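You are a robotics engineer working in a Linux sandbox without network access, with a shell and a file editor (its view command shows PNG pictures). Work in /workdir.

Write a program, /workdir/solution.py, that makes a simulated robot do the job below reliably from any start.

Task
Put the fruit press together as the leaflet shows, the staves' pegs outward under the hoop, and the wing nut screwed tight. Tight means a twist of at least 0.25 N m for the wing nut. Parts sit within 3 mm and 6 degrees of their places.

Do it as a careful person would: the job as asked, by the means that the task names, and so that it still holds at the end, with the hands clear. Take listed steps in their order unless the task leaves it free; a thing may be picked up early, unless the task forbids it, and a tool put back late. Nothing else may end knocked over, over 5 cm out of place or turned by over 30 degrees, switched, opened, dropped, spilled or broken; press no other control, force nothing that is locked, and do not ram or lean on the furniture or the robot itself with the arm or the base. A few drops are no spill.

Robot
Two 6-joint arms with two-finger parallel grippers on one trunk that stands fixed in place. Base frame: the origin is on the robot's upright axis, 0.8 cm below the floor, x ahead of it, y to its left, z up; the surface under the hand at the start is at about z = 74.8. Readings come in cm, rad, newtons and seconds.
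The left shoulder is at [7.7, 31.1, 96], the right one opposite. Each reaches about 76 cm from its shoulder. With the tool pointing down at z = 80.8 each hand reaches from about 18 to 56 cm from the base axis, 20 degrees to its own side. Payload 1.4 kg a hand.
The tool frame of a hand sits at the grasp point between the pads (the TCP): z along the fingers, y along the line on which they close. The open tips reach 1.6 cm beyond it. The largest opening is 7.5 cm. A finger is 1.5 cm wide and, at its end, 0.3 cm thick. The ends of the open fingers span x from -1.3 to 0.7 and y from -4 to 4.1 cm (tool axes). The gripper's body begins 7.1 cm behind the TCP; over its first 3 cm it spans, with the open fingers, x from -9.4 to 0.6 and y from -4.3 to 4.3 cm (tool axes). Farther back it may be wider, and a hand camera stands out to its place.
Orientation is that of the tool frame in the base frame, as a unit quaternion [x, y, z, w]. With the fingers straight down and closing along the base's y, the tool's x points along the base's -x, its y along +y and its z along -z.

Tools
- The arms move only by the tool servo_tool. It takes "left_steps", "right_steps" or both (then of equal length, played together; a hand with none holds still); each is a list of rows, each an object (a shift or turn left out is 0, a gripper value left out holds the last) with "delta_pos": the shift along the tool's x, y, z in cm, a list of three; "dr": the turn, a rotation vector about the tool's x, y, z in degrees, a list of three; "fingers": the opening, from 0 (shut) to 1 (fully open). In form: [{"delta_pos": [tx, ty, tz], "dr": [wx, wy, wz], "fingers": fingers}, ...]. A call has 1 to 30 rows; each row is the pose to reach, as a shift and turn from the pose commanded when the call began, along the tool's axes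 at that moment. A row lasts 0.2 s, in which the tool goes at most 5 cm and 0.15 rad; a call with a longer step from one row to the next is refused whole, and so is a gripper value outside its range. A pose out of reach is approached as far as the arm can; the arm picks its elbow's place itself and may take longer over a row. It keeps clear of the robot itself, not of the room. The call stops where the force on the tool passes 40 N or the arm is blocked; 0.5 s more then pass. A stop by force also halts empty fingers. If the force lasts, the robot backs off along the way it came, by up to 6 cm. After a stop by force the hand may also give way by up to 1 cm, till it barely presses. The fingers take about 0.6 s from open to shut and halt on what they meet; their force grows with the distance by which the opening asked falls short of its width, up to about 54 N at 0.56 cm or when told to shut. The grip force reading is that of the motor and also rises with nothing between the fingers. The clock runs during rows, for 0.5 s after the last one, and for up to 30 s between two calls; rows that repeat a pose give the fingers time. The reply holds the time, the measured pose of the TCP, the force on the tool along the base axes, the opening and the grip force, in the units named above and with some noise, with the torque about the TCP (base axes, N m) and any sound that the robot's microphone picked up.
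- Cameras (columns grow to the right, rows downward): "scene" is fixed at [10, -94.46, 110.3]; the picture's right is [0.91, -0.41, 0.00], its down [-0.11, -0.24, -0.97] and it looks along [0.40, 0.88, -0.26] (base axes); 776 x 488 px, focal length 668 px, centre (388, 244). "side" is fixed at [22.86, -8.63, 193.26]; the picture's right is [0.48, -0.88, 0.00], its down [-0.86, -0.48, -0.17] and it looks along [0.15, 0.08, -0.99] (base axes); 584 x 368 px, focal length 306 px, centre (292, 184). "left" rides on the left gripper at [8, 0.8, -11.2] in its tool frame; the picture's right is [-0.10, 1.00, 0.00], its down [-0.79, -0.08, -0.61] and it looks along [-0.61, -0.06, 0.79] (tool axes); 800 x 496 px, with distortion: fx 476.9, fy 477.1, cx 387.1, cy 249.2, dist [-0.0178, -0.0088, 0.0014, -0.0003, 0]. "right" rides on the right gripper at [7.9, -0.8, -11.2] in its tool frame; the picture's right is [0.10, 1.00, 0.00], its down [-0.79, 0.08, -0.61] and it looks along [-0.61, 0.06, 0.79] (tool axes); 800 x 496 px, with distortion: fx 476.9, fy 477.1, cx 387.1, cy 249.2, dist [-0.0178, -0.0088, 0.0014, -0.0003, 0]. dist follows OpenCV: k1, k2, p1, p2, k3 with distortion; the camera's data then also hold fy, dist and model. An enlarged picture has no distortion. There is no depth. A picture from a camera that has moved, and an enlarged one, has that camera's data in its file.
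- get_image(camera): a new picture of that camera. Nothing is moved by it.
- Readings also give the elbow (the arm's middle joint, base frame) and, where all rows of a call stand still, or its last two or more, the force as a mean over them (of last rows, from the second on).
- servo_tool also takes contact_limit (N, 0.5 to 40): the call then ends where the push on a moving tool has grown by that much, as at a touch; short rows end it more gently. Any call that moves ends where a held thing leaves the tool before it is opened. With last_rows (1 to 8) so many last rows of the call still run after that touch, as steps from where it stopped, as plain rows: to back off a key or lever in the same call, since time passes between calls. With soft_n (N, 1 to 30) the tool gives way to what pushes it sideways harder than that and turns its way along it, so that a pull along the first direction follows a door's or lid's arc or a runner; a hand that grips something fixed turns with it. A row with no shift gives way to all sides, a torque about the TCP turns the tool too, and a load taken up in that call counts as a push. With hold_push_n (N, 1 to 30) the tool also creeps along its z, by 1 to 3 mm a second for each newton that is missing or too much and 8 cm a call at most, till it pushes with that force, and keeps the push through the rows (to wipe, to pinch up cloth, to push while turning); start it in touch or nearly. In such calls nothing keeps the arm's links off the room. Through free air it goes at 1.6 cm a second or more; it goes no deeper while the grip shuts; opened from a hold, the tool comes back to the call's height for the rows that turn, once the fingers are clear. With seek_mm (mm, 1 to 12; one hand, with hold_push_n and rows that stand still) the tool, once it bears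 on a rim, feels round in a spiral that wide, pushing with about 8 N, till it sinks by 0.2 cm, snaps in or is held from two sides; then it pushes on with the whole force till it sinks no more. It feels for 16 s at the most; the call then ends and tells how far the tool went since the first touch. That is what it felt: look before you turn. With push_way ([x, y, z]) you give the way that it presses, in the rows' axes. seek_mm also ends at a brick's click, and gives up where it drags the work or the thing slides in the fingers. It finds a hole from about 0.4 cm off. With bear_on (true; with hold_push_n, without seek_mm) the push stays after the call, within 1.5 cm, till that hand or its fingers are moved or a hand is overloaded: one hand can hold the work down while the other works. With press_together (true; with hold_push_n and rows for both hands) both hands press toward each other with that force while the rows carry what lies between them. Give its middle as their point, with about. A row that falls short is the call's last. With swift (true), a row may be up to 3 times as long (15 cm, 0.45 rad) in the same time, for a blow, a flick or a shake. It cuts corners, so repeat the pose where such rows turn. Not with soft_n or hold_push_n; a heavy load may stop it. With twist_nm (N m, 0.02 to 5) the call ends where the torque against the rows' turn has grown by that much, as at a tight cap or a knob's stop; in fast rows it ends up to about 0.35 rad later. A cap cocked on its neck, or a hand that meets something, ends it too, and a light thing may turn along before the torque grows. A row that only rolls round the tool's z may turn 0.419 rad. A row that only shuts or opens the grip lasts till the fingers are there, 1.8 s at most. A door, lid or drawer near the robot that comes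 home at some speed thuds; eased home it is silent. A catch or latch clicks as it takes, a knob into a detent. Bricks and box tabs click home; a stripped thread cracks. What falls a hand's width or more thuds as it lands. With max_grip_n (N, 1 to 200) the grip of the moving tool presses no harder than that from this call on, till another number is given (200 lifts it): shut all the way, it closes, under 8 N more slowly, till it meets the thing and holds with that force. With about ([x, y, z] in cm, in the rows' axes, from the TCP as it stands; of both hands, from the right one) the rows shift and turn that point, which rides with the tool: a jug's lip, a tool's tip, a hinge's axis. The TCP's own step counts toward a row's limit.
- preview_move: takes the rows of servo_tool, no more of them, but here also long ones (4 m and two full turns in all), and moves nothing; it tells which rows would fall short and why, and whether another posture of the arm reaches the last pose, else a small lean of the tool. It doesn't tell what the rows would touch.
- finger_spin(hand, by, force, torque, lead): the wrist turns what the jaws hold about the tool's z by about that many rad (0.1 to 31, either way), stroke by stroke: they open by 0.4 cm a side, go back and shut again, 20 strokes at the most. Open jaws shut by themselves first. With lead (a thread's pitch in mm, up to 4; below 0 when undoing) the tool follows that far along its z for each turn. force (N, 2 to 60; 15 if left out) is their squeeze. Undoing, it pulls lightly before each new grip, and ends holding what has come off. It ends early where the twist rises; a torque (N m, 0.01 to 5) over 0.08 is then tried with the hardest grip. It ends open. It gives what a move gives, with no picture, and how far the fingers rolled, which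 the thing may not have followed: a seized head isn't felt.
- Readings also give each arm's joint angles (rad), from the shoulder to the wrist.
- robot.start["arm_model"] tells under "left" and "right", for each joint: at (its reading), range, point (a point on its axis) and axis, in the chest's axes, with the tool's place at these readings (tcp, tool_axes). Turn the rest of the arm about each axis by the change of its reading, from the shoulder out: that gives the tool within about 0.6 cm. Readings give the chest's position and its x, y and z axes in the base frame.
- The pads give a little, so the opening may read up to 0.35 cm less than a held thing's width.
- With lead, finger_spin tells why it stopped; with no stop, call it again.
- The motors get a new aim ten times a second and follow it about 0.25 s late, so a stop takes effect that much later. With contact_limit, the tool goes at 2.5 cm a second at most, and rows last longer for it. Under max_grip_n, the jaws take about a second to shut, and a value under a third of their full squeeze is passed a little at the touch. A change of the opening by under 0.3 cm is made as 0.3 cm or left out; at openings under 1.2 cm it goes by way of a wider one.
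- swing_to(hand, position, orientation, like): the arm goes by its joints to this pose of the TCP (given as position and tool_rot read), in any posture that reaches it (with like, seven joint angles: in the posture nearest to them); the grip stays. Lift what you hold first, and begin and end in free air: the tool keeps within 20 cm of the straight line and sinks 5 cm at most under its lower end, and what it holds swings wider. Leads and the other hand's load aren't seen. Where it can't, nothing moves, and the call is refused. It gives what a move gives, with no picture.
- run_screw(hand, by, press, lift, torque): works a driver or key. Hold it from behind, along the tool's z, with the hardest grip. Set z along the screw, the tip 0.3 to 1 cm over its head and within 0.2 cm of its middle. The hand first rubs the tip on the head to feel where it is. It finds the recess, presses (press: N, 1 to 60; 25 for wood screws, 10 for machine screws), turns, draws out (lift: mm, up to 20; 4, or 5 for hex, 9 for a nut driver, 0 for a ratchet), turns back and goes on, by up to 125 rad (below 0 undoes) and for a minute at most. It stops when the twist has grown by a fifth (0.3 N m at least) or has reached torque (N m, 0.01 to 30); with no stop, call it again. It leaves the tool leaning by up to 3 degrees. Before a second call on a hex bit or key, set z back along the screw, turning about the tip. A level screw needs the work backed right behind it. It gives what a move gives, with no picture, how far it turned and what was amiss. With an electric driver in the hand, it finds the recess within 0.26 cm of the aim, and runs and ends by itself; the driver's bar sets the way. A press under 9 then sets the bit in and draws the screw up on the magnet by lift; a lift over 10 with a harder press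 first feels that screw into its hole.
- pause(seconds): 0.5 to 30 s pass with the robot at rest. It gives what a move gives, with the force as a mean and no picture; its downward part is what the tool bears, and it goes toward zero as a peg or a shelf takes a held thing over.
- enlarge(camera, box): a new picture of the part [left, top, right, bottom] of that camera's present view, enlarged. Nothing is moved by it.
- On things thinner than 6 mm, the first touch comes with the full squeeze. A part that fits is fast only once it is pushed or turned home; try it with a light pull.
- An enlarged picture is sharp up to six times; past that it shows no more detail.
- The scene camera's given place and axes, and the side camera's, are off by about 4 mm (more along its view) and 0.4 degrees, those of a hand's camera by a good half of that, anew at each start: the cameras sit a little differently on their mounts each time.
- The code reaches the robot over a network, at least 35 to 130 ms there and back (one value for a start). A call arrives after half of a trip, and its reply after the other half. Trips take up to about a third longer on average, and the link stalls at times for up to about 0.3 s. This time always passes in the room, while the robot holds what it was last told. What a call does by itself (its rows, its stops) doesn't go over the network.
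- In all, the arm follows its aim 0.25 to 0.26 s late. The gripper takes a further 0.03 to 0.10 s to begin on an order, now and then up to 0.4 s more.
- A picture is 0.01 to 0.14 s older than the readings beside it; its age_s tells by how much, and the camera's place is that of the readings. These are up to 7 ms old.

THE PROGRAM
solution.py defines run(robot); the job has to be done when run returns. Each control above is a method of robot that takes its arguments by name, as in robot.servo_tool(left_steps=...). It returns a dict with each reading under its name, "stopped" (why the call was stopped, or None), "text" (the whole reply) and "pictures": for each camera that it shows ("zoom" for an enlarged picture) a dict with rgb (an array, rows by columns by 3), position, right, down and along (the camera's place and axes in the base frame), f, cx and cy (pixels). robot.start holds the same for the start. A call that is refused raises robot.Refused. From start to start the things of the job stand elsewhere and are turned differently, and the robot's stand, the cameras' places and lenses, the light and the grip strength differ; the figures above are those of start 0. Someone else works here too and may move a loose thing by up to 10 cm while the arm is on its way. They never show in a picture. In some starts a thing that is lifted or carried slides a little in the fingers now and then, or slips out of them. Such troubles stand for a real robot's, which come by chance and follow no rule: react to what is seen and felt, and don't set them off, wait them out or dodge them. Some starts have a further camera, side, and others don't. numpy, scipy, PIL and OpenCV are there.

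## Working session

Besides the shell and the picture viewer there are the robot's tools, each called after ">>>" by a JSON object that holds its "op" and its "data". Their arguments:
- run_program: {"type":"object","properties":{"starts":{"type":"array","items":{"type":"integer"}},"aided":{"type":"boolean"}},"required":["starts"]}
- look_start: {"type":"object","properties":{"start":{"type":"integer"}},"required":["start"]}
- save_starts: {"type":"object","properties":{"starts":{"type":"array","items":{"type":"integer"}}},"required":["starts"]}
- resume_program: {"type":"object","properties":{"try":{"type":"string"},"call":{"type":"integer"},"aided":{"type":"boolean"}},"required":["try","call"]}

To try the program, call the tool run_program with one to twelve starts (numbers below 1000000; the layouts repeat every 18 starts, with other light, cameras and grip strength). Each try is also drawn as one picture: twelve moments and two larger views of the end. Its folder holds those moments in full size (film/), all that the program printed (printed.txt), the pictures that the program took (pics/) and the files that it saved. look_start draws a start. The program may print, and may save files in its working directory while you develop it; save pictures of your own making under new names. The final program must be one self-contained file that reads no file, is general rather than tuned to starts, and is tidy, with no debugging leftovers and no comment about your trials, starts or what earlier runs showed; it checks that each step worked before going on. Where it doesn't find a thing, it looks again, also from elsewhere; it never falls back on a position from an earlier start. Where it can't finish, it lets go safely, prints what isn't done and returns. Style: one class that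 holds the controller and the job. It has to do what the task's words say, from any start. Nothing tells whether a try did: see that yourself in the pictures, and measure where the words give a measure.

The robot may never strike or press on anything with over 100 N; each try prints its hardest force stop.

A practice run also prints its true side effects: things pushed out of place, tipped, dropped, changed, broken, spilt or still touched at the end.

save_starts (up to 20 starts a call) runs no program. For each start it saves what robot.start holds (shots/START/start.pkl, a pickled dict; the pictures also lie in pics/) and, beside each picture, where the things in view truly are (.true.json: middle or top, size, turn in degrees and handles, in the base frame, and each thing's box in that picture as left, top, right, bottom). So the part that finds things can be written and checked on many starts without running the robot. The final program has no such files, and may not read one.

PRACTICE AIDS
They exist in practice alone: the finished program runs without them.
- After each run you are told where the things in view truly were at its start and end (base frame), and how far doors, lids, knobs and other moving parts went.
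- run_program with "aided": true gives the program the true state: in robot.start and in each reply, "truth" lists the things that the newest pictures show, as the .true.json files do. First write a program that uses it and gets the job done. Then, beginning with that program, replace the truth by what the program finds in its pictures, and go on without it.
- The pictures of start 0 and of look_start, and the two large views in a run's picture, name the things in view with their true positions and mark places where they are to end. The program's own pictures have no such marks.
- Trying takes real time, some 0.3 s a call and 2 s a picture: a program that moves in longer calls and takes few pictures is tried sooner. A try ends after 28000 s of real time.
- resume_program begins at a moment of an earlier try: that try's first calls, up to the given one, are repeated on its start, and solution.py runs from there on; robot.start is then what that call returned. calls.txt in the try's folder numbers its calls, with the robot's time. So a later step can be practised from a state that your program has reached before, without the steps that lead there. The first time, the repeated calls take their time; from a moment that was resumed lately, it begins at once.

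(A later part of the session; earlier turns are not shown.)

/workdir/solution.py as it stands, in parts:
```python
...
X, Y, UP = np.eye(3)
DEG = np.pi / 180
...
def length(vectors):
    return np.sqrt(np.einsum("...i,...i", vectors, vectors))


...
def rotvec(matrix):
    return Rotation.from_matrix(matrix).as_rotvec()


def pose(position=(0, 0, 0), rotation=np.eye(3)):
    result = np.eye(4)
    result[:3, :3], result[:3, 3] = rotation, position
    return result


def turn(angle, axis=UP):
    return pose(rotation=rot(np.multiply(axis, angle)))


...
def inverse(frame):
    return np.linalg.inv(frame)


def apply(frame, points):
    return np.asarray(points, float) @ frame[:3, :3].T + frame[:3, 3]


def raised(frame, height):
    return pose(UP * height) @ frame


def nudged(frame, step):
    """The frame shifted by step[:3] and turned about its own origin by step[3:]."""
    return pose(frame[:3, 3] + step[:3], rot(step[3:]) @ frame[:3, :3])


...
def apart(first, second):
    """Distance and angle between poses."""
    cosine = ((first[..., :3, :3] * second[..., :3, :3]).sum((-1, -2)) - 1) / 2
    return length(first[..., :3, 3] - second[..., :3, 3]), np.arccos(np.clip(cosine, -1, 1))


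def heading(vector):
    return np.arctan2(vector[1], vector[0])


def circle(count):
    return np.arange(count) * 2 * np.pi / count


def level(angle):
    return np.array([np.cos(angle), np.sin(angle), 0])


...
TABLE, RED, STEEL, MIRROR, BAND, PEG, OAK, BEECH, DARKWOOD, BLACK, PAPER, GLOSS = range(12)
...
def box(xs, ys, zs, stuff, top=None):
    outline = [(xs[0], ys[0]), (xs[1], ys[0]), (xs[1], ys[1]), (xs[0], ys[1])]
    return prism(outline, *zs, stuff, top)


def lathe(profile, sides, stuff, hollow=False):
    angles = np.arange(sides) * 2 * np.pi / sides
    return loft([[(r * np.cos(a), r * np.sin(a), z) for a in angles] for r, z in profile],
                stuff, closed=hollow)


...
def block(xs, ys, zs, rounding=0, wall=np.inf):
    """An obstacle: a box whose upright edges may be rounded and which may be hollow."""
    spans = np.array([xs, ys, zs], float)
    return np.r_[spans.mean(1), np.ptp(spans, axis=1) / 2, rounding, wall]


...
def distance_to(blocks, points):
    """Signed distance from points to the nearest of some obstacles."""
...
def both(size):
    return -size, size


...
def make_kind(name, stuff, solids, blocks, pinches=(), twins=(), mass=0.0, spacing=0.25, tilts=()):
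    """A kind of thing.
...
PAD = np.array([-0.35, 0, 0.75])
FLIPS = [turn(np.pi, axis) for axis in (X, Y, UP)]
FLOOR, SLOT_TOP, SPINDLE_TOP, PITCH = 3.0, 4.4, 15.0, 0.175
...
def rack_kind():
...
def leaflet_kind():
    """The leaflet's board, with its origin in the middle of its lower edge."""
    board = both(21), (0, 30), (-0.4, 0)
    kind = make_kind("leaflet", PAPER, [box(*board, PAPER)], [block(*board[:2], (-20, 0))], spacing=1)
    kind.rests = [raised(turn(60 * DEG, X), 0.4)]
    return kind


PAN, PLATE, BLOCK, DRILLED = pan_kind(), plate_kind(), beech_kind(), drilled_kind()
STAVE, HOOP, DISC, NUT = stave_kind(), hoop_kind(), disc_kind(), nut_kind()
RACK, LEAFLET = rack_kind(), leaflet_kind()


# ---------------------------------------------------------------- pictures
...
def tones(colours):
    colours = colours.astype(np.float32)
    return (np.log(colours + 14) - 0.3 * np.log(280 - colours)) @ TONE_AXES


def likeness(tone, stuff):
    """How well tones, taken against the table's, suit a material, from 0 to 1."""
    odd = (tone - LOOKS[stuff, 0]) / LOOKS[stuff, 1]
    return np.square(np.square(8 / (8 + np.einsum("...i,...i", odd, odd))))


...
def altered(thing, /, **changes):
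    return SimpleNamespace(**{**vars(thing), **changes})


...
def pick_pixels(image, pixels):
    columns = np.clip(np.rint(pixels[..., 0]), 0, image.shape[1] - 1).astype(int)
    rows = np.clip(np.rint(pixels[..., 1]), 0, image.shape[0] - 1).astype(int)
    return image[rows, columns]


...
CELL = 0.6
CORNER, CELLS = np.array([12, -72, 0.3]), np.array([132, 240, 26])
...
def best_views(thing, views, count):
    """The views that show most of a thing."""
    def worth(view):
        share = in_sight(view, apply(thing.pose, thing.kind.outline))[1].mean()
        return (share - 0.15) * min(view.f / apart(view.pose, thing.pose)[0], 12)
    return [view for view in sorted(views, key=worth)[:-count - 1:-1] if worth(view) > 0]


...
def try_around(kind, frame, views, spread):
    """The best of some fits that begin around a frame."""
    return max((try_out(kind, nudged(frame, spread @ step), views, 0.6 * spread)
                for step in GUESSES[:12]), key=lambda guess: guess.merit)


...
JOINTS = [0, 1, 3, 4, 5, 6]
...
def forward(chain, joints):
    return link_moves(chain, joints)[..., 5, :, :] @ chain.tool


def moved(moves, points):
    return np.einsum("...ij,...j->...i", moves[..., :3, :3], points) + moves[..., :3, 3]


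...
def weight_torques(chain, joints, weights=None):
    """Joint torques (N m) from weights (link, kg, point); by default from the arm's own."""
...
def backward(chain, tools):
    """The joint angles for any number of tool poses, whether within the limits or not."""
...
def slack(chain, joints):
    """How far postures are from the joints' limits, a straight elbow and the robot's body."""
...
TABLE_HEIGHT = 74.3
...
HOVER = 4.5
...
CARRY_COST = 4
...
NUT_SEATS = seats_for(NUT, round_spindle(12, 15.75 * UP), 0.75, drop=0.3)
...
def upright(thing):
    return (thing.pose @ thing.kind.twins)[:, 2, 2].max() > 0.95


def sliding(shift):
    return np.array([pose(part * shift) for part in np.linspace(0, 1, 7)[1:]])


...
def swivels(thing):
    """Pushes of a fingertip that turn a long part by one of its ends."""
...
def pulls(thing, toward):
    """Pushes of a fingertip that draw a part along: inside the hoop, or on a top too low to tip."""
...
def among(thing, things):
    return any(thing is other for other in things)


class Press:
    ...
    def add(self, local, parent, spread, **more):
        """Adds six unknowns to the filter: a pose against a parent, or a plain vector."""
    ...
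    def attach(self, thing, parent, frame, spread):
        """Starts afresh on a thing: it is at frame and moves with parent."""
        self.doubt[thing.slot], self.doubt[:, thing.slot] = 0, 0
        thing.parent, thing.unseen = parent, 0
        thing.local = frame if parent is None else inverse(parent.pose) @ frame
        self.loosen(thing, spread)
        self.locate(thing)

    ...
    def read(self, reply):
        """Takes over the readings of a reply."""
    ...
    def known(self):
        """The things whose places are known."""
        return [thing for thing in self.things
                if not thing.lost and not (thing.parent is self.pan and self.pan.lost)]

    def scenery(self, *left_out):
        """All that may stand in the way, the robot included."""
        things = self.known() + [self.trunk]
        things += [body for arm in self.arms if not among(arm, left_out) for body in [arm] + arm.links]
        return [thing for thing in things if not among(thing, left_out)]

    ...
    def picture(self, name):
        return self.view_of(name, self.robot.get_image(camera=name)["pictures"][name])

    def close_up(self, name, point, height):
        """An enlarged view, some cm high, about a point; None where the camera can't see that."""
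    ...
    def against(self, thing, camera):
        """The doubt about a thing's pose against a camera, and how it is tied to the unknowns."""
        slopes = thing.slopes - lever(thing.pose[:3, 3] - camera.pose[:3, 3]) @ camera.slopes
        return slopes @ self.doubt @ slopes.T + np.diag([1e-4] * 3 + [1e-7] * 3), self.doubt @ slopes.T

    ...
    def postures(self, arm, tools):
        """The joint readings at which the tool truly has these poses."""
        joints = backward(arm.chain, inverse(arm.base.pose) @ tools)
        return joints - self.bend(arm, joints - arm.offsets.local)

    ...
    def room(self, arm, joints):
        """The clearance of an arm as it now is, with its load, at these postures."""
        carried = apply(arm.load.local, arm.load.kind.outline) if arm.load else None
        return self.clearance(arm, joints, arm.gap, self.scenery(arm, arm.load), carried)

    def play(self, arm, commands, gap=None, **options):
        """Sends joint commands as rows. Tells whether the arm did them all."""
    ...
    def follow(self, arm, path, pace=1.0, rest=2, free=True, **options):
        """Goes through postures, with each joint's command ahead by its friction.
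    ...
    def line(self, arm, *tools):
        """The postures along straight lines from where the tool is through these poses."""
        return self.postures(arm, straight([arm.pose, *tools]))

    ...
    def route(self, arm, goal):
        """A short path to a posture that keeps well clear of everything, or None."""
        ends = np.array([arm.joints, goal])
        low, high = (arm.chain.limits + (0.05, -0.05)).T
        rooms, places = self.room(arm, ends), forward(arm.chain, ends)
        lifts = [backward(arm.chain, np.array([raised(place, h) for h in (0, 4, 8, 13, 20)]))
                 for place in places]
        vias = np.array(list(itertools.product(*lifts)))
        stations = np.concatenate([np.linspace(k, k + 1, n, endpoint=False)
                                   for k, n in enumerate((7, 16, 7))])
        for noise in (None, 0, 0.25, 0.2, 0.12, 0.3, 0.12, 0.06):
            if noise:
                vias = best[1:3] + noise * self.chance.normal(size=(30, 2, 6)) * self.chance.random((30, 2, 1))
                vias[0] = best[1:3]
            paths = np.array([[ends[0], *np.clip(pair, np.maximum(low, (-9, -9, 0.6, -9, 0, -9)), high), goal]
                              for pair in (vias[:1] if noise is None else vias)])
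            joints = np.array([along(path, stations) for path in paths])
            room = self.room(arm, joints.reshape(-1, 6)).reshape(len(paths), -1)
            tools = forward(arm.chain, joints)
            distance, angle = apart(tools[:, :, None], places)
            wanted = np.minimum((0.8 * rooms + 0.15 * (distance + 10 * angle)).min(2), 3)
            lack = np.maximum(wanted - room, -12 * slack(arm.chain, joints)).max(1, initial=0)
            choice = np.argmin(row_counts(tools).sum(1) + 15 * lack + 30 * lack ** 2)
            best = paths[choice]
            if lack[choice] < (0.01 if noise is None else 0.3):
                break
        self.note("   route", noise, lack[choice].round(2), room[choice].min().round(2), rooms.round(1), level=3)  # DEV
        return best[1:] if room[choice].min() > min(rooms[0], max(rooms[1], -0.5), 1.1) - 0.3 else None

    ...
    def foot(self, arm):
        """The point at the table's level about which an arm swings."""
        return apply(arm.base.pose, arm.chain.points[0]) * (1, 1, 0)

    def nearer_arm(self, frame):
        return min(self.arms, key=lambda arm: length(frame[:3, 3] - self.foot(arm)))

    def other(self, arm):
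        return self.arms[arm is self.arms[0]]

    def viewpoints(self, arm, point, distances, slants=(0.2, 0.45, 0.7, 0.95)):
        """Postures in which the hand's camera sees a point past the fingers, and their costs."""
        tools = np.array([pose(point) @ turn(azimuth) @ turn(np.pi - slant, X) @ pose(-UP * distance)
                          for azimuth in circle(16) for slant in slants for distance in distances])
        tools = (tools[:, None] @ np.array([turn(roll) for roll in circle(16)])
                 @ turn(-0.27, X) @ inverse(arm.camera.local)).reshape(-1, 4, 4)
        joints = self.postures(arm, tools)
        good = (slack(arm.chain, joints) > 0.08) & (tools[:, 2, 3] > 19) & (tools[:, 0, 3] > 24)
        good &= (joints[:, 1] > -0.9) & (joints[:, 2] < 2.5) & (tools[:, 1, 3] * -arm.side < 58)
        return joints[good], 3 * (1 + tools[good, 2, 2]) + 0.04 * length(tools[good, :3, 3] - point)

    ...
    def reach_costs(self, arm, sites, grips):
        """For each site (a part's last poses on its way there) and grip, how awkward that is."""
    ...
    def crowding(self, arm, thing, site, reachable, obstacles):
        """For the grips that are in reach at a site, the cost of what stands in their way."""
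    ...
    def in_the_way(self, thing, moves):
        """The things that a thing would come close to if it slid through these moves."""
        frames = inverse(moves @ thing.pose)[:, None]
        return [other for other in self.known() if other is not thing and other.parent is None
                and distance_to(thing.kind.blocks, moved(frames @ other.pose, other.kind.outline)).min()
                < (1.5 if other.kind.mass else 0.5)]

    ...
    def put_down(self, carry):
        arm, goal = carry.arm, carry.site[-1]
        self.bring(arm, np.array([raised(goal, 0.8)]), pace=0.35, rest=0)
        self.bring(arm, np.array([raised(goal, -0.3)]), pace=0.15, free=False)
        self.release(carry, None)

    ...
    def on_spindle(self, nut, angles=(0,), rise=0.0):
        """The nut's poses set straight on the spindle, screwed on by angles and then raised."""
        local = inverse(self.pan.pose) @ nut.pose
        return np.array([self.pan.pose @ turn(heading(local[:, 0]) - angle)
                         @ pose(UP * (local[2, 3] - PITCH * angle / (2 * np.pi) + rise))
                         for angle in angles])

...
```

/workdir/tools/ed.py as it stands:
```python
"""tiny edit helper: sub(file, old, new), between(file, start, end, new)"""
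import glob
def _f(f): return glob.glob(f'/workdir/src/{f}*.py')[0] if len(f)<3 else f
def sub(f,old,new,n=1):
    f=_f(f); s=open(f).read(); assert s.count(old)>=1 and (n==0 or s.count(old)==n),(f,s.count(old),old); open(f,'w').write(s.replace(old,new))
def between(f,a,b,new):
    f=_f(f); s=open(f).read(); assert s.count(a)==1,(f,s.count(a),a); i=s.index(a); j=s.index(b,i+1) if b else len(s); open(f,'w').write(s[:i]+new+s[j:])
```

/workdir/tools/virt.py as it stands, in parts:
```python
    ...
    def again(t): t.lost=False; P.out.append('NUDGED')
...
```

>>> {"op": "resume_program", "data": {"try": "037_start108", "call": 1}}

```text
start 108: the program ran to its end; ended at 131 s after 87 calls; force stops 0; side effects: none; picture: runs/041_start108/film.png
truly, at the start (base frame, cm): press pan middle [45.4, -2.7, 82.0], turned 3.0 degrees; oak stave middle [47.9, 25.9, 79.5], turned -79.0 degrees; oak stave middle [32.5, 25.3, 79.5], turned -13.0 degrees; oak stave middle [67.3, 15.9, 79.5], turned 139.0 degrees; oak stave middle [56.7, 14.4, 79.5], turned 73.0 degrees; oak stave middle [31.4, 13.0, 79.5], turned -87.0 degrees; oak stave middle [43.1, 31.0, 79.9], turned -87.0 degrees; oak stave middle [34.9, 47.2, 79.5], turned -78.0 degrees; oak stave middle [44.2, 46.2, 79.5], turned -19.0 degrees; steel hoop middle [71.3, 30.6, 75.3], turned -83.0 degrees; half plate middle [38.7, -21.2, 76.3], turned 130.0 degrees; beech block middle [77.1, -32.5, 76.5], turned 91.0 degrees; half plate middle [34.0, -38.0, 76.3], turned 112.0 degrees; beech block middle [46.3, -34.9, 76.5], turned 174.0 degrees; drilled block middle [51.2, -22.6, 76.3], turned 41.0 degrees; iron disc middle [64.3, -45.9, 75.1], turned 90.0 degrees
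truly, at the end (base frame, cm): press pan middle [39.9, -4.5, 82.0], turned 3.0 degrees; oak stave middle [47.9, 25.9, 79.5], turned -79.0 degrees; oak stave middle [32.5, 25.3, 79.5], turned -13.0 degrees; oak stave middle [67.3, 15.9, 79.5], turned 139.0 degrees; oak stave middle [56.7, 14.4, 79.5], turned 73.0 degrees; oak stave middle [31.4, 13.0, 79.5], turned -87.0 degrees; oak stave middle [43.1, 31.0, 79.9], turned -87.0 degrees; oak stave middle [34.9, 47.2, 79.5], turned -78.0 degrees; oak stave middle [44.2, 46.2, 79.5], turned -19.0 degrees; steel hoop middle [71.3, 30.6, 75.3], turned -83.0 degrees; half plate middle [38.7, -21.2, 76.3], turned 130.0 degrees; beech block middle [77.1, -32.5, 76.5], turned 91.0 degrees; half plate middle [34.0, -38.0, 76.3], turned 112.0 degrees; beech block middle [46.3, -34.9, 76.5], turned 174.0 degrees; drilled block middle [51.2, -22.6, 76.3], turned 41.0 degrees; iron disc middle [64.3, -45.9, 75.1], turned 90.0 degrees
pan False [39.6 -3.2  0. ] 3 0
rack False [40.  27.7  0. ] -87 0
leaflet False [78.2 -6.2  0.2] -93 0
drilled block False [ 51.  -22.6   1.8] -139 0
hoop False [71.1 30.6  0.7] 97 0
disc False [ 64.  -45.9   0.6] 2 0
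wing nut False [ 59.5 -33.6   1.5] 17 0
half plate False [ 38.6 -21.1   0.9] 130 0
beech block False [ 46.  -34.9   2. ] 174 0
half plate False [ 34.  -37.9   0.9] 112 0
beech block False [ 76.8 -32.5   2. ] -89 0
stave False [56.  14.5  5. ] 73 0
stave False [48.  25.9  5. ] -79 0
stave False [31.6 13.   5.1] -87 0
stave False [32.4 25.7  5.1] -13 0
stave False [66.8 15.6  5. ] 139 0
stave False [44.1 46.6  5. ] -20 0
stave False [43.3 31.   5.4] -88 0
stave False [35.1 47.3  5. ] -78 0
```

```bash
cd /workdir && grep -l "  try 9" runs/03[0-9]_*/log.txt; for f in $(grep -l "  try 4" runs/03[0-9]_*/log.txt); do grep "plan \|  try 4\|  try 9" $f | grep -B1 "try" | cut -c1-190; done
```

```text
runs/032_start104/log.txt
runs/037_start110/log.txt
runs/039_start97/log.txt
[395|200|171] plan half plate 9.0 [('r', [40.0, -29.0], 20, 1.4), ('r', [32.0, 0.0], 20, 1.4)]
[479|259|189]   try 4 aim [-0.05 -0.03] hover [ 0.2  -0.08  2.  ] -> [-0.17 -0.07  0.5  -0.01  0.11 -0.12] [-0.3, 0.7, 1.0]
[542|304|204]   try 9 aim [ 0.11 -0.09] hover [ 0.12 -0.04  1.89] -> [ 0.03  0.02  0.54 -0.   -0.   -0.03] [-0.7, 0.8, 2.1]
[345|181|142] plan beech block 5.7 [('r', [35.0, -29.0], 1, 2.2), ('r', [40.0, -11.0], 0, 2.2)]
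[414|233|160]   try 4 aim [-0.1  -0.04] hover [-0.12 -0.02  2.68] -> [-0.15  0.01  1.41  0.07  0.09 -0.06] [0.9, -0.3, 1.8]
[345|177|140] plan beech block 5.8 [('r', [28.0, -24.0], 1, 2.2), ('r', [40.0, -7.0], 0, 2.2)]
[415|229|158]   try 4 aim [0.05 0.07] hover [0.02 0.11 2.69] -> [-0.03  0.11  2.18  0.16  0.23 -0.07] [3.2, 2.0, 6.7]
[472|274|173]   try 9 aim [0.11 0.19] hover [0.01 0.32 2.59] -> [-0.03  0.1   1.47  0.19  0.14  0.2 ] [0.4, 0.2, 1.7]
[294|177|159] plan beech block 6.0 [('r', [31.0, -19.0], 1, 2.2), ('r', [35.0, -0.0], 0, 2.2)]
[363|228|177]   try 4 aim [-0.01 -0.05] hover [-0.01 -0.01  2.68] -> [-0.02 -0.09  2.13  0.34 -0.06  0.01] [3.1, 3.0, 6.4]
[712|462|260] plan stave 10.3 [('l', [26.0, 32.0], 10, 1.0), ('l', [34.0, -8.0], 10, 1.0)]
[786|514|281]   try 4 aim [-0.12  0.1 ] hover [-0.16  0.09  1.8 ] -> [-0.05  0.05  1.34 -0.07 -0.24  0.06] [4.7, -5.7, 6.6]
[833|554|296]   try 9 aim [0.31 0.07] hover [0.3  0.06 1.83] -> [ 0.15  0.03  1.42 -0.15  0.09  0.02] [3.6, -5.7, 10.1]
```

```bash
cd /workdir && ./build final && cp solution.py tmp/final.py && ./res && awk 'length>100' tmp/final.py | wc -l; awk 'length>104' tmp/final.py | wc -l; awk 'length>110 {print FILENAME": "FNR": "$0}' tmp/final.py; python3 -m pyflakes tmp/final.py 2>&1 | head; cat src/a_head.py src/z_run.py; sed -n 1,108p src/e_arm.py
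```

```text
2469 lines
2600 lines
72
25
tmp/final.py: 1401:                 vias = best[1:3] + noise * self.chance.normal(size=(30, 2, 6)) * self.chance.random((30, 2, 1))
tmp/final.py: 1463:         joints, _ = self.viewpoints(arm, apply(self.pan.pose, 8 * UP), (45, 53, 61, 69), (0.5, 0.75, 0.95, 1.1))
tmp/final.py: 2049:         pushes = [*pulls(thing, -away)] + [*swivels(thing)] * (not among(thing.kind, (DISC, PLATE)) or not upright(thing))
tmp/final.py: 2318:                 costs[k] += sum(CARRY_COST if thing.kind.mass else np.inf for thing in self.in_the_way(self.pan, sliding(shift)))
python3.13: No module named pyflakes
"""Assembles the fruit press as its leaflet shows.

Lengths are in cm and angles in rad. Poses are 4 x 4 matrices in the base frame, lifted so that
the table top is at z = 0. The parts are known by their shapes, whose edges are fitted to the
pictures; one Kalman filter keeps track of the parts, the cameras and the errors of the arms.
"""
import itertools
from types import SimpleNamespace

import cv2
import numpy as np
from scipy import ndimage
from scipy.spatial import ConvexHull
from scipy.spatial.transform import Rotation

X, Y, UP = np.eye(3)
DEG = np.pi / 180


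# ---------------------------------------------------------------- poses

def length(vectors):
    return np.sqrt(np.einsum("...i,...i", vectors, vectors))


def unit(vectors):
    vectors = np.asarray(vectors, float)
    return vectors / (length(vectors)[..., None] + 1e-12)


def crossing(vector):
    """The matrix that takes the cross product with a vector."""
    x, y, z = vector
    return np.array([[0, -z, y], [z, 0, -x], [-y, x, 0]])


def rot(vector):
    return cv2.Rodrigues(np.array(vector, float))[0]


def rotvec(matrix):
    return Rotation.from_matrix(matrix).as_rotvec()


def pose(position=(0, 0, 0), rotation=np.eye(3)):
    result = np.eye(4)
    result[:3, :3], result[:3, 3] = rotation, position
    return result


def turn(angle, axis=UP):
    return pose(rotation=rot(np.multiply(axis, angle)))


def facing(position, z, y):
    """The pose with this z axis whose y axis is nearest to y."""
    x = unit(np.cross(y, z))
    return pose(position, np.c_[x, np.cross(unit(z), x), unit(z)])


def inverse(frame):
    return np.linalg.inv(frame)


def apply(frame, points):
    return np.asarray(points, float) @ frame[:3, :3].T + frame[:3, 3]


def raised(frame, height):
    return pose(UP * height) @ frame


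def nudged(frame, step):
    """The frame shifted by step[:3] and turned about its own origin by step[3:]."""
    return pose(frame[:3, 3] + step[:3], rot(step[3:]) @ frame[:3, :3])


def difference(frame, origin):
    """The step that nudges origin onto frame."""
    return np.r_[frame[:3, 3] - origin[:3, 3], rotvec(frame[:3, :3] @ origin[:3, :3].T)]


def lever(offset):
    """Turns the step of a frame into that of a point which rides on it at this offset."""
    result = np.eye(6)
    result[:3, 3:] = -crossing(offset)
    return result


def apart(first, second):
    """Distance and angle between poses."""
    cosine = ((first[..., :3, :3] * second[..., :3, :3]).sum((-1, -2)) - 1) / 2
    return length(first[..., :3, 3] - second[..., :3, 3]), np.arccos(np.clip(cosine, -1, 1))


def heading(vector):
    return np.arctan2(vector[1], vector[0])


def circle(count):
    return np.arange(count) * 2 * np.pi / count


def level(angle):
    return np.array([np.cos(angle), np.sin(angle), 0])


def spread_out(points, gap):
    """Indices of some of the points, such that none is farther than gap from a chosen one."""
    chosen, distances = [], np.full(len(points), np.inf)
    while distances.max() > gap:
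        chosen.append(distances.argmax())
        distances = np.minimum(distances, length(points - points[chosen[-1]]))
    return np.array(chosen)



def run(robot):
    Press(robot).work()
# ---------------------------------------------------------------- arms

JOINTS = [0, 1, 3, 4, 5, 6]
FINGER_FRONT = 0.64
# Cuts through a finger: the tool's z, the x of the finger's back edge, and its thickness.
FINGER = np.array([(-6.3, -9.3, 2.23), (-5.6, -9.2, 2.42), (-4.6, -5.4, 2.06),
                   (-1.0, -2.79, 0.59), (1.2, -1.3, 0.24), (1.72, -0.61, 0.24)])
FULL_GAP = 7.5
HAND_CORNERS = np.array([(x, side * y, z, 1) for side in (-1, 1) for x, y, z in (
    (0.6, 0, 1.6), (-1, 0, 1.5), (0.6, 4.5, -5.8), (-9.4, 4.5, -5.6), (10, 1.5, -12))])
HAND_BLOCKS = [block((-9.4, 0.7), both(6.2), (-9, -4.6)), block((-5.4, 0.7), both(5.5), (-4.6, -1)),
               block((-2.8, 0.7), both(4.4), (-1, 1.7))]
TRUNK = (-10, 17), both(45), (-17.5, -10.5)


def make_chain(model):
    """The joints of an arm in the chest's axes, and the rods that stand for its links."""
    points, axes = np.array(model["point"])[JOINTS], unit(np.array(model["axis"])[JOINTS])
    tool = pose(model["tcp"], Rotation.from_matrix(np.array(model["tool_axes"]).T).as_matrix())
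    twists = np.zeros((6, 4, 4))
    for twist, point, axis in zip(twists, points, axes):
        twist[:3, :3], twist[:3, 3] = crossing(axis), np.cross(point, axis)
    wrist = points[5] + axes[5] * (axes[5] @ (points[4] - points[5]))
    crook = points[2] + rot(-0.55 * axes[2]) @ unit(points[3] - points[2]) * 8
    rods = [(0, points[0] - UP * 4, points[1], 5.0), (1, points[1], points[2], 4.5),
            (2, points[2], crook, 4.5), (2, crook, points[3], 3.8),
            (3, points[3], points[4], 3.5), (3, wrist, 1.6 * points[4] - 0.6 * wrist, 3.6)]
    rods += [(5, apply(tool, start), apply(tool, end), radius) for start, end, radius in (
        ((-4.4, 0, -16), (-4.4, 0, -10), 3.6), ((-1, 0, -11.7), (7, 0, -11.7), 1.2),
        ((8.8, -0.8, -12.2), (8.8, 0.8, -12.2), 1.8))]
    return SimpleNamespace(points=points, axes=axes, tool=tool, twists=twists, wrist=wrist, rods=rods,
                           at=np.array(model["at"])[JOINTS], limits=np.array(model["range"])[JOINTS])


def link_moves(chain, joints):
    """How each link has moved from where the chain has it; for any number of postures."""
    angles = (joints - chain.at)[..., None, None]
    moves = np.eye(4) + np.sin(angles) * chain.twists \
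        + (1 - np.cos(angles)) * (chain.twists @ chain.twists)
    for k in range(1, 6):
        moves[..., k, :, :] = moves[..., k - 1, :, :] @ moves[..., k, :, :]
    return moves


def forward(chain, joints):
    return link_moves(chain, joints)[..., 5, :, :] @ chain.tool


def moved(moves, points):
    return np.einsum("...ij,...j->...i", moves[..., :3, :3], points) + moves[..., :3, 3]


def joint_lines(chain, moves):
    return moved(moves, chain.points), np.einsum("...ij,...j->...i", moves[..., :3, :3], chain.axes)


def jacobian(chain, joints):
    """The tool's step for a turn of each joint."""
    moves = link_moves(chain, joints)
    points, axes = joint_lines(chain, moves)
    return np.c_[np.cross(axes, apply(moves[5], chain.tool[:3, 3]) - points), axes].T


def weight_torques(chain, joints, weights=None):
    """Joint torques (N m) from weights (link, kg, point); by default from the arm's own."""
    if weights is None:
        middles = (chain.points[1:] + chain.points[:-1]) / 2
        weights = [(1, 1.47, middles[1]), (2, 0.98, middles[2]), (3, 0.47, middles[3]),
                   (4, 0.4, chain.points[5]), (5, 0.7, apply(chain.tool, (-4.4, 0, -10)))]
    moves = link_moves(chain, joints)
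    points, axes = joint_lines(chain, moves)
    return sum(-0.0981 * mass * (np.arange(6) <= link)
               * np.cross(axes, moved(moves[..., [link], :, :], point) - points)[..., 2]
               for link, mass, point in weights)


def angle_about(axis, start, end):
    """The angle about an axis that takes one vector to another."""
    along = (axis * start).sum(-1) * (axis * end).sum(-1)
    return np.arctan2((axis * np.cross(start, end)).sum(-1), (start * end).sum(-1) - along)


def turned(vectors, axis, angles):
    along = axis * (vectors @ axis)[..., None]
    return along + np.cos(angles)[..., None] * (vectors - along) \
        + np.sin(angles)[..., None] * np.cross(axis, vectors)


def backward(chain, tools):
    """The joint angles for any number of tool poses, whether within the limits or not."""
    points, axes, hinge = chain.points, chain.axes, chain.axes[1]
    move = tools @ inverse(chain.tool)
    wrist = moved(move, chain.wrist) - points[0]
    swing = angle_about(axes[0], chain.wrist - points[0], wrist)
    wrist, fifth, sixth = (turned(vector, axes[0], -swing) for vector in (
        wrist, move[..., :3, :3] @ axes[4], move[..., :3, :3] @ axes[5]))
    across = unit(np.cross(hinge, sixth)) * np.sign(axes[4] @ np.cross(hinge, axes[5]))
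    pitch = angle_about(hinge, axes[4], across)
    reach = wrist + points[0] - points[1] - turned(chain.wrist - points[3], hinge, pitch)
    upper, fore = points[2] - points[1], points[3] - points[2]
    cosine = (length(reach) ** 2 - upper @ upper - fore @ fore) / (2 * length(upper) * length(fore))
    elbow = np.arccos(np.clip(cosine, -1, 1)) - angle_about(hinge, upper, fore)
    shoulder = angle_about(hinge, upper + turned(fore, hinge, elbow), reach)
    return chain.at + np.stack([swing, shoulder, elbow, pitch - shoulder - elbow,
                                angle_about(across, turned(axes[5], hinge, pitch), sixth),
                                angle_about(sixth, across, fifth)], -1)
```

```bash
cd /workdir && which black ruff yapf autopep8 pycodestyle flake8 2>/dev/null; for f in src/*.py; do awk -v f=$(basename $f | cut -c1) 'length>100 && !/# DEV$/ {print f":"FNR":"$0}' $f; done
```

```text
c:66:    socket = [box(xs, both(1.92), (FLOOR, 4.35), MIRROR, STEEL) for xs in ((4.98, 5.31), (6.36, 6.69))]
c:134:    hub = lathe([(0.63, -1.47), (1.41, -1.47), (1.41, 0.7), (1.3, 0.86), (0.63, 0.86)], 24, GLOSS, True)
c:136:    pinches = [((0, 0, -0.1), level(flat * DEG), 2.8, cost) for flat, cost in ((67.5, 0), (112.5, 0.8))]
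c:154:    kind = make_kind("leaflet", PAPER, [box(*board, PAPER)], [block(*board[:2], (-20, 0))], spacing=1)
d:99:                           face_at=np.zeros(view.size[::-1], np.int16), stuffs=[TABLE], normals=[UP])
d:103:    """Adds things to a drawing: per pixel the nearness (1 / depth) and face, per face what it is."""
d:106:    owners, stuffs, normals, first = [under.owners], [under.stuffs], [under.normals], len(under.owners)
d:168:    values = sum(cv2.remap(view.image, (line + k * along).astype(np.float32), None, cv2.INTER_LINEAR,
d:205:        merit = field[np.arange(len(some)), cells].mean(1) - 0.003 * ((tries @ trust) * tries).sum(1)
d:218:                           support=np.average(found, weights=plain), weight=edges.share * plain.mean())
d:255:        green |= shown & (likeness(tones(pick_pixels(view.image, pixels)) - view.table, TABLE) > 0.4)
d:345:        guess.support, guess.merit = np.average(supports, weights=weights), (supports - 0.35) @ weights
e:31:    return SimpleNamespace(points=points, axes=axes, tool=tool, twists=twists, wrist=wrist, rods=rods,
e:32:                           at=np.array(model["at"])[JOINTS], limits=np.array(model["range"])[JOINTS])
e:160:    middles = [points @ moves[:, link, :3, :3] + moves[:, link, 3:, :3] for link, points, _ in groups]
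e:212:    """Places in the pan. A part comes from entry's side, goes down by depth and may end by a drop."""
e:261:    for depth, slant, roll in itertools.product((1.5, 2.2, 3), np.arange(0.3, 1.3, 0.02), (0, -0.4, 0.4)):
e:280:        moves = np.array([pivot @ turn(part) @ inverse(pivot) for part in np.linspace(0, angle, 7)[1:]])
f:23:        for kind in [PAN, RACK, LEAFLET, DRILLED, HOOP, DISC, NUT] + [PLATE, BLOCK] * 2 + [STAVE] * 8:
f:38:            base=self.add(raised(self.chest, -TABLE_HEIGHT), None, [0.8, 0.5, 0.5, 0.008, 0.015, 0.008]),
f:86:        return arm.offsets.local + arm.play.local + arm.flex.local * weight_torques(arm.chain, joints)
f:135:        things += [body for arm in self.arms if not among(arm, left_out) for body in [arm] + arm.links]
f:181:        return slopes @ self.doubt @ slopes.T + np.diag([1e-4] * 3 + [1e-7] * 3), self.doubt @ slopes.T
f:200:        """Learns from all that shows in a view. Each thing gets its fit, or None if it is hidden."""
g:42:                    for step in inverse(forward(arm.chain, arm.command)) @ forward(arm.chain, chunk)]
g:78:            arm.friction += 0.2 * (leads[-1] == arm.friction) * np.clip(fine[-1] - arm.joints, -0.01, 0.01)
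g:115:                vias = best[1:3] + noise * self.chance.normal(size=(30, 2, 6)) * self.chance.random((30, 2, 1))
g:117:            paths = np.array([[ends[0], *np.clip(pair, np.maximum(low, (-9, -9, 0.6, -9, 0, -9)), high), goal]
g:130:        return best[1:] if room[choice].min() > min(rooms[0], max(rooms[1], -0.5), 1.1) - 0.3 else None
g:161:        tools = np.array([pose(point) @ turn(azimuth) @ turn(np.pi - slant, X) @ pose(-UP * distance)
g:177:        """Takes an arm aside and up, with its camera on the pan unless it has to swing farther out."""
g:178:        joints, _ = self.viewpoints(arm, apply(self.pan.pose, 8 * UP), (45, 53, 61, 69), (0.5, 0.75, 0.95, 1.1))
g:181:        joints, costs = np.vstack([joints, self.postures(arm, pose(home) @ turn(2.4, Y))]), np.r_[costs, 45]
h:22:        """Fits of a kind that begin at some frames, each to the prepared views that show it best."""
h:74:        views, spread = best_views(thing, views, 8 // count + 5), np.diag([0.3, 0.3, 0.2, 0.02, 0.02, 0.15])
h:86:        """Weighs up on which side views show a stave's peg, and turns the stave round if need be."""
h:113:                   for guess in self.guesses(PAN, [view], frames, [1, 1, 0.7, 0.05, 0.05, 0.25])[:2]]
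h:118:                self.attach(pan, None, pose(guess.pose[:3, 3] * (1, 1, 0)), [3, 3, 0.01, 0.001, 0.001, 0])
h:125:        """Learns that a view shows the pan at frame: the camera is off, or the pan has been moved."""
h:128:        if step @ np.linalg.solve(np.eye(6) + rough @ self.against(pan, view.camera)[0], rough @ step) > 12:
h:137:        """Tells by the cameras in the room whether the pan has been moved, and learns its new place."""
h:156:        wanted = 4.0 * (np.abs(ahead + 2) < 24) * (np.abs(arm.side * aside + 30) < 30) * (spots[..., 0] > 16)
h:244:        kind, arm, point, views = thing.kind, self.nearer_arm(thing.pose), thing.pose[:3, 3] * (1, 1, 0.3), []
i:8:        costs = np.where((low > 0) & (slant < 1.05), grips.costs + 4 * np.abs(slant - liked), np.inf)
i:13:            strain = 7 * np.maximum(0.18 - room, 0) + 0.05 * joints[:, 5] ** 2 + 0.17 * joints[:, 0] ** 2
i:18:        """For grips of a part at a site, the best opening of the jaws and the room that it leaves."""
i:42:        spots = (CORNER + 3 * CELL * np.argwhere(self.table[::3, ::3, None] > 1 + kind.size)) * (1, 1, 0)
i:68:        obstacles, sites = self.scenery(thing, *left_out, *self.arms), np.array(starts + goals + stops)
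j:23:        views = [self.picture(arm.name)] + [self.close_up(name, thing.pose[:3, 3], 24) for name in names]
j:29:        support = sum(fit.support * fit.weight for fit in fits) / sum([1e-3] + [fit.weight for fit in fits])
j:49:        """Shuts the jaws about a part. Gives the tool's intended pose, or None if it didn't get there."""
j:82:        self.attach(thing, arm, arm.pose @ inverse(carry.grip @ nudged(np.eye(4), slip)), np.zeros(6))
j:148:                and distance_to(thing.kind.blocks, moved(frames @ other.pose, other.kind.outline)).min()
j:160:        hands = [turn(heading(away) + swerve) @ turn(np.pi - slant, Y) @ turn(roll) @ pose(-1.5 * UP)
j:161:                 for swerve in (-0.3, 0, 0.3) for slant in np.arange(0, 1.3, 0.1) for roll in circle(12)]
j:207:            self.follow(arm, self.line(arm, raised(moves[-1] @ arm.pose, 0.1)), pace=0.25, free=False)
j:223:        pushes = [*pulls(thing, -away)] + [*swivels(thing)] * (not among(thing.kind, (DISC, PLATE)) or not upright(thing))
j:229:                    + 0.15 * abs(length(frame[:3, 3] - self.foot(arm)) - 41) + 0.6 * length(push.force)
j:264:                    self.put_down(SimpleNamespace(arm=arm, thing=thing, site=site, gap=arm.gap + 0.1))
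k:5:        """Tells whether a part is in a seat; one that has just been put there is judged strictly."""
k:60:            if other.kind.mass and other.parent is None and 0 < apart(other.pose, thing.pose)[0] < 25:
k:72:        """Rights a hoop that is on the staves but off their middle or above the pegs. Tells if so."""
k:114:        """Does the leaflet's steps in their order. If one comes undone, the later parts go out again."""
k:146:            crowd = np.where(steep, self.crowding(self.arms[0], seat, near @ site @ twin, steep, obstacles),
k:150:                costs = self.reach_costs(arm, pans[:, None] @ site @ twin, altered(grips, costs=crowd))
k:162:        hands = pans[:, None] @ [raised(seat.local, HOVER) @ FLIPS[0] @ pose(-PAD) for seat in NUT_SEATS]
k:170:                costs[k] += sum(CARRY_COST if thing.kind.mass else np.inf for thing in self.in_the_way(self.pan, sliding(shift)))
k:212:            blocking = [thing for thing in self.in_the_way(self.pan, sliding(shift)) if thing.kind.mass]
k:243:        for arm, k in itertools.product(self.arms, np.flatnonzero(NUT.grips.tools[:, 2, 2] < -0.99)):
k:245:            free = np.min([slack(arm.chain, self.postures(arm, self.on_spindle(nut, angles, rise) @ grip))
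k:257:            command = backward(arm.chain, forward(arm.chain, arm.command) @ axis @ turn(0.02) @ inverse(axis))
k:307:        """Does the job. Where it gets stuck, it looks afresh for the parts in question and goes on."""
```

```bash
cd /workdir && cp -r src old/src_c9 && sed -n '98,99p;168,169p;216,218p' src/d_vision.py; sed -n '41,42p;116,118p' src/g_motion.py; sed -n '112,113p' src/h_find.py; sed -n '145,149p;228,230p' src/j_hands.py; sed -n '146,147p;168,170p;245,246p' src/k_job.py
```

```text
    return SimpleNamespace(nearness=np.full(view.size[::-1], 1e-3, np.float32), owners=[0],
                           face_at=np.zeros(view.size[::-1], np.int16), stuffs=[TABLE], normals=[UP])
    values = sum(cv2.remap(view.image, (line + k * along).astype(np.float32), None, cv2.INTER_LINEAR,
                           borderMode=cv2.BORDER_REPLICATE) / np.float32(3) for k in (-1.5, 0, 1.5))
    return SimpleNamespace(step=step, information=information, pull=pull, peg=peg,
                           found=found, miss=places[np.arange(len(points)), belief.argmax(1)], slopes=slopes,  # DEV
                           support=np.average(found, weights=plain), weight=edges.share * plain.mean())
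            rows = [{"delta_pos": step[:3, 3].tolist(), "dr": (rotvec(step[:3, :3]) / DEG).tolist()}
                    for step in inverse(forward(arm.chain, arm.command)) @ forward(arm.chain, chunk)]
                vias[0] = best[1:3]
            paths = np.array([[ends[0], *np.clip(pair, np.maximum(low, (-9, -9, 0.6, -9, 0, -9)), high), goal]
                              for pair in (vias[:1] if noise is None else vias)])
        guesses = [try_around(guess.kind, guess.pose, [view], guess.spread)
                   for guess in self.guesses(PAN, [view], frames, [1, 1, 0.7, 0.05, 0.05, 0.25])[:2]]
        """The things that a thing would come close to if it slid through these moves."""
        frames = inverse(moves @ thing.pose)[:, None]
        return [other for other in self.known() if other is not thing and other.parent is None
                and distance_to(thing.kind.blocks, moved(frames @ other.pose, other.kind.outline)).min()
                < (1.5 if other.kind.mass else 0.5)]
            return (min(self.reach_costs(arm, sites, thing.kind.grips).min(), 9)
                    + 0.15 * abs(length(frame[:3, 3] - self.foot(arm)) - 41) + 0.6 * length(push.force)
                    + max(thing.fumbled - 3, 0) * self.chance.random())
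            crowd = np.where(steep, self.crowding(self.arms[0], seat, near @ site @ twin, steep, obstacles),
                             np.inf)
        for k, shift in enumerate(shifts):
            if shift.any():
                costs[k] += sum(CARRY_COST if thing.kind.mass else np.inf for thing in self.in_the_way(self.pan, sliding(shift)))
            free = np.min([slack(arm.chain, self.postures(arm, self.on_spindle(nut, angles, rise) @ grip))
                           for rise in (0, HOVER)], 0) > 0.04
```

```bash
cd /workdir && cat > tmp/fix.txt <<'E'
@c:66
    socket = [box(xs, both(1.92), (FLOOR, 4.35), MIRROR, STEEL)
              for xs in ((4.98, 5.31), (6.36, 6.69))]
@c:134
    profile = [(0.63, -1.47), (1.41, -1.47), (1.41, 0.7), (1.3, 0.86), (0.63, 0.86)]
    hub = lathe(profile, 24, GLOSS, True)
@c:136
    pinches = [(-0.1 * UP, level(flat * DEG), 2.8, cost)
               for flat, cost in ((67.5, 0), (112.5, 0.8))]
@c:154
    stand = block(*board[:2], (-20, 0))
    kind = make_kind("leaflet", PAPER, [box(*board, PAPER)], [stand], spacing=1)
@d:98-99
    return SimpleNamespace(nearness=np.full(view.size[::-1], 1e-3, np.float32),
                           face_at=np.zeros(view.size[::-1], np.int16),
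                           owners=[0], stuffs=[TABLE], normals=[UP])
@d:103
    """Adds things to a drawing, which has each pixel's nearness (1 / depth) and face."""
@d:106
    owners, stuffs, normals = [under.owners], [under.stuffs], [under.normals]
    first = len(under.owners)
@d:168-169
    values = sum(cv2.remap(view.image, (line + k * along).astype(np.float32), None,
                           cv2.INTER_LINEAR, borderMode=cv2.BORDER_REPLICATE) / np.float32(3)
                 for k in (-1.5, 0, 1.5))
@d:205
        merit = field[np.arange(len(some)), cells].mean(1)
        merit = merit - 0.003 * ((tries @ trust) * tries).sum(1)
@d:218
                           support=np.average(found, weights=plain),
                           weight=edges.share * plain.mean())
@d:255
        tone = tones(pick_pixels(view.image, pixels)) - view.table
        green |= shown & (likeness(tone, TABLE) > 0.4)
@d:345
        guess.support = np.average(supports, weights=weights)
        guess.merit = (supports - 0.35) @ weights
@e:31-32
    return SimpleNamespace(
        points=points, axes=axes, tool=tool, twists=twists, wrist=wrist, rods=rods,
        at=np.array(model["at"])[JOINTS], limits=np.array(model["range"])[JOINTS])
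@e:160
    middles = [points @ moves[:, link, :3, :3] + moves[:, link, 3:, :3]
               for link, points, _ in groups]
@e:212
    """Places in the pan. A part comes from entry's side, sinks by depth and may end by a drop."""
@e:261
    slants = np.arange(0.3, 1.3, 0.02)
    for depth, slant, roll in itertools.product((1.5, 2.2, 3), slants, (0, -0.4, 0.4)):
@e:280
        moves = pivot @ [turn(part) for part in np.linspace(0, angle, 7)[1:]] @ inverse(pivot)
@f:23
        for kind in ON_THE_TABLE:
@f:38
            base=self.add(raised(self.chest, -TABLE_HEIGHT), None,
                          [0.8, 0.5, 0.5, 0.008, 0.015, 0.008]),
@f:86
        flex = arm.flex.local * weight_torques(arm.chain, joints)
        return arm.offsets.local + arm.play.local + flex
@f:135
        things += [body for arm in self.arms if not among(arm, left_out)
                   for body in [arm] + arm.links]
@f:181
        ties = self.doubt @ slopes.T
        return slopes @ ties + np.diag([1e-4] * 3 + [1e-7] * 3), ties
@f:200
        """Learns from all that shows in a view. Each thing gets its fit, or None if hidden."""
@g:41-42
            steps = inverse(forward(arm.chain, arm.command)) @ forward(arm.chain, chunk)
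            rows = [{"delta_pos": step[:3, 3].tolist(), "dr": (rotvec(step[:3, :3]) / DEG).tolist()}
                    for step in steps]
@g:78
            short = np.clip(fine[-1] - arm.joints, -0.01, 0.01)
            arm.friction += 0.2 * (leads[-1] == arm.friction) * short
@g:115
                vias = noise * self.chance.normal(size=(30, 2, 6)) * self.chance.random((30, 2, 1))
                vias += best[1:3]
@g:117-118
            paths = np.array([[ends[0], *np.clip(pair, low, high), goal]
                              for pair in (vias[:1] if noise is None else vias)])
@g:130
        needed = min(rooms[0], max(rooms[1], -0.5), 1.1) - 0.3
        return best[1:] if room[choice].min() > needed else None
@g:161
        tools = np.array([pose(point) @ turn(azimuth) @ turn(np.pi - slant, X) @ pose(-UP * far)
@g:177-182
        """Takes an arm aside and up, with its camera on the pan unless it must go farther out."""
        home = pose((30, -44 * arm.side, 34)) @ turn(2.4, Y)
        joints, _ = self.viewpoints(arm, apply(self.pan.pose, 8 * UP), (45, 53, 61, 69),
                                    (0.5, 0.75, 0.95, 1.1))
        costs = np.r_[apart(self.tools(arm, joints), home)[0] + 4 * np.abs(joints[:, 5]), 45]
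        joints = np.vstack([joints, self.postures(arm, home)])
        joints, costs = np.vstack([joints, joints - 0.5 * np.eye(6)[0]]), np.r_[costs, costs + 30]
@h:22
        """Fits of a kind that begin at some frames, each to the views that show it best."""
@h:74
        views = best_views(thing, views, 8 // count + 5)
        spread = np.diag([0.3, 0.3, 0.2, 0.02, 0.02, 0.15])
@h:86
        """Weighs up on which side views show a stave's peg, and corrects its pose if need be."""
@h:112-113
        guesses = self.guesses(PAN, [view], frames, [1, 1, 0.7, 0.05, 0.05, 0.25])[:2]
        guesses = [try_around(guess.kind, guess.pose, [view], guess.spread) for guess in guesses]
@h:118
                place = pose(guess.pose[:3, 3] * (1, 1, 0))
                self.attach(pan, None, place, [3, 3, 0.01, 0.001, 0.001, 0])
@h:125
        """Learns that a view shows the pan at frame: the camera is off, or the pan has moved."""
@h:128
        doubt, _ = self.against(pan, view.camera)
        if step @ np.linalg.solve(np.eye(6) + rough @ doubt, rough @ step) > 12:
@h:137
        """Follows the pan with the cameras in the room. Tells whether it has been moved."""
@h:156
        wanted = (np.abs(ahead + 2) < 24) & (np.abs(arm.side * aside + 30) < 30)
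        wanted = 4.0 * wanted * (spots[..., 0] > 16)
@h:244
        kind, arm = thing.kind, self.nearer_arm(thing.pose)
        point, views = thing.pose[:3, 3] * (1, 1, 0.3), []
@i:8
        costs = grips.costs + 4 * np.abs(slant - liked)
        costs[(low <= 0) | (slant >= 1.05)] = np.inf
@i:13
            strain = 7 * np.maximum(0.18 - room, 0) + joints ** 2 @ (0.17, 0, 0, 0, 0, 0.05)
@i:18
        """For grips of a part at a site, the jaws' best opening and the room that it leaves."""
@i:42
        cells = 3 * np.argwhere(self.table[::3, ::3, None] > 1 + kind.size)
        spots = (CORNER + CELL * cells) * (1, 1, 0)
@i:68
        obstacles = self.scenery(thing, *left_out, *self.arms)
        sites = np.array(starts + goals + stops)
@j:23
        views = [self.picture(arm.name)]
        views += [self.close_up(name, thing.pose[:3, 3], 24) for name in names]
@j:29
        weight = sum(fit.weight for fit in fits) + 1e-3
        support = sum(fit.support * fit.weight for fit in fits) / weight
@j:49
        """Shuts the jaws about a part. Gives the tool's aim, or None if it didn't get there."""
@j:82
        held = arm.pose @ inverse(carry.grip @ nudged(np.eye(4), slip))
        self.attach(thing, arm, held, np.zeros(6))
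@j:146-149
        def close(other):
            points = moved(inverse(moves @ thing.pose)[:, None] @ other.pose, other.kind.outline)
            return distance_to(thing.kind.blocks, points).min() < (1.5 if other.kind.mass else 0.5)

        return [other for other in self.known()
                if other is not thing and other.parent is None and close(other)]
@j:160-161
        hands = [turn(heading(away) + swerve) @ turn(np.pi - slant, Y) @ raised(turn(roll), -1.5)
                 for swerve in (-0.3, 0, 0.3) for slant in np.arange(0, 1.3, 0.1)
                 for roll in circle(12)]
@j:207
            path = self.line(arm, raised(moves[-1] @ arm.pose, 0.1))
            self.follow(arm, path, pace=0.25, free=False)
@j:223
        pushes = [*pulls(thing, -away)]
        if not (among(thing.kind, (DISC, PLATE)) and upright(thing)):
            pushes += swivels(thing)
@j:229-230
                    + 0.15 * abs(length(frame[:3, 3] - self.foot(arm)) - 41)
                    + 0.6 * length(push.force) + max(thing.fumbled - 3, 0) * self.chance.random())
@j:264
                    self.put_down(
                        SimpleNamespace(arm=arm, thing=thing, site=site, gap=arm.gap + 0.1))
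@k:5
        """Tells whether a part is in a seat; one just put there is judged strictly."""
@k:60
            near = 0 < apart(other.pose, thing.pose)[0] < 25
            if near and other.kind.mass and other.parent is None:
@k:72
        """Rights a hoop that is on the staves, but off centre or above the pegs. Tells if so."""
@k:114
        """Does the leaflet's steps in order. If one comes undone, the later parts go out again."""
@k:146-147
            crowd = self.crowding(self.arms[0], seat, near @ site @ twin, steep, obstacles)
            usable = altered(grips, costs=np.where(steep, crowd, np.inf))
@k:150
                costs = self.reach_costs(arm, pans[:, None] @ site @ twin, usable)
@k:162
        hands = [raised(seat.local, HOVER) @ FLIPS[0] @ pose(-PAD) for seat in NUT_SEATS]
        hands = pans[:, None] @ hands
@k:170
                costs[k] += sum(CARRY_COST if thing.kind.mass else np.inf
                                for thing in self.in_the_way(self.pan, sliding(shift)))
@k:212
            blocking = [thing for thing in self.in_the_way(pan, sliding(shift)) if thing.kind.mass]
@k:243
        from_above = np.flatnonzero(NUT.grips.tools[:, 2, 2] < -0.99)
        for arm, k in itertools.product(self.arms, from_above):
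@k:245-246
            tools = np.array([self.on_spindle(nut, angles, rise) for rise in (0, HOVER)]) @ grip
            free = slack(arm.chain, self.postures(arm, tools)).min(0) > 0.04
@k:257
            tool = forward(arm.chain, arm.command) @ axis @ turn(0.02) @ inverse(axis)
            command = backward(arm.chain, tool)
@k:307
        """Does the job. Where it gets stuck, it looks afresh for the parts and goes on."""
E
cat > tools/lines.py <<'E'
import sys,glob
ed=[]
for blk in open(sys.argv[1]).read().split('\n@'):
    head,_,body=blk.lstrip('@').partition('\n'); f,r=head.split(':'); a,_,b=r.partition('-')
    ed.append((f,int(a),int(b or a),body.rstrip('\n')+'\n'))
for f,a,b,body in sorted(ed,reverse=True):
    p=glob.glob('/workdir/src/%s_*.py'%f)[0]; L=open(p).readlines(); L[a-1:b]=[body]; open(p,'w').writelines(L)
E
python3 tools/lines.py tmp/fix.txt; cat > tmp/e1.py <<'E'
from ed import *
sub('g','for slant in slants for distance in distances])','for slant in slants for far in distances])')
sub('g','''        low, high = (arm.chain.limits + (0.05, -0.05)).T
''','''        low, high = (arm.chain.limits + (0.05, -0.05)).T
        low = np.maximum(low, (-9, -9, 0.6, -9, 0, -9))
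''')
sub('c','''RACK, LEAFLET = rack_kind(), leaflet_kind()
''','''RACK, LEAFLET = rack_kind(), leaflet_kind()
ON_THE_TABLE = [PAN, RACK, LEAFLET, DRILLED, HOOP, DISC, NUT] + [PLATE, BLOCK] * 2 + [STAVE] * 8
''')
E
./py tmp/e1.py; ./build final; cp solution.py tmp/final.py; ./res; awk 'length>100 {print FNR": "$0}' tmp/final.py; cat > tools/lint.py <<'E'
import ast,re,collections
s=open('/workdir/tmp/final.py').read(); t=ast.parse(s); words=collections.Counter(re.findall(r'\w+',s))
for n in ast.walk(t):
    if isinstance(n,ast.FunctionDef):
        if words[n.name]<2: print('unused def',n.name)
        loads={m.id for m in ast.walk(n) if isinstance(m,ast.Name) and isinstance(m.ctx,ast.Load)}
        for v in {m.id for m in ast.walk(n) if isinstance(m,ast.Name) and isinstance(m.ctx,ast.Store)}|{a.arg for a in n.args.args}:
            if v not in loads and v not in('_','self'): print('unused var',n.name,v)
for n in t.body:
    if isinstance(n,ast.Assign):
        for m in ast.walk(n.targets[0]):
            if isinstance(m,ast.Name) and words[m.id]<2: print('unused const',m.id)
L=s.split('\n')
for i,l in enumerate(L):
    if (l.startswith(('def ','class ')) and not L[i-2].startswith('# --') or l.startswith('# --')) and not(L[i-1]==L[i-2]=='' and L[i-3]!=''): print('spacing',i+1,l)
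    if l.endswith('\\'): print('backslash',i+1)
E
python3 tools/lint.py
```

```text
2517 lines
2648 lines
unused def on_level
unused def __init__
backslash 683
backslash 787
backslash 834
backslash 2127
backslash 2450
```

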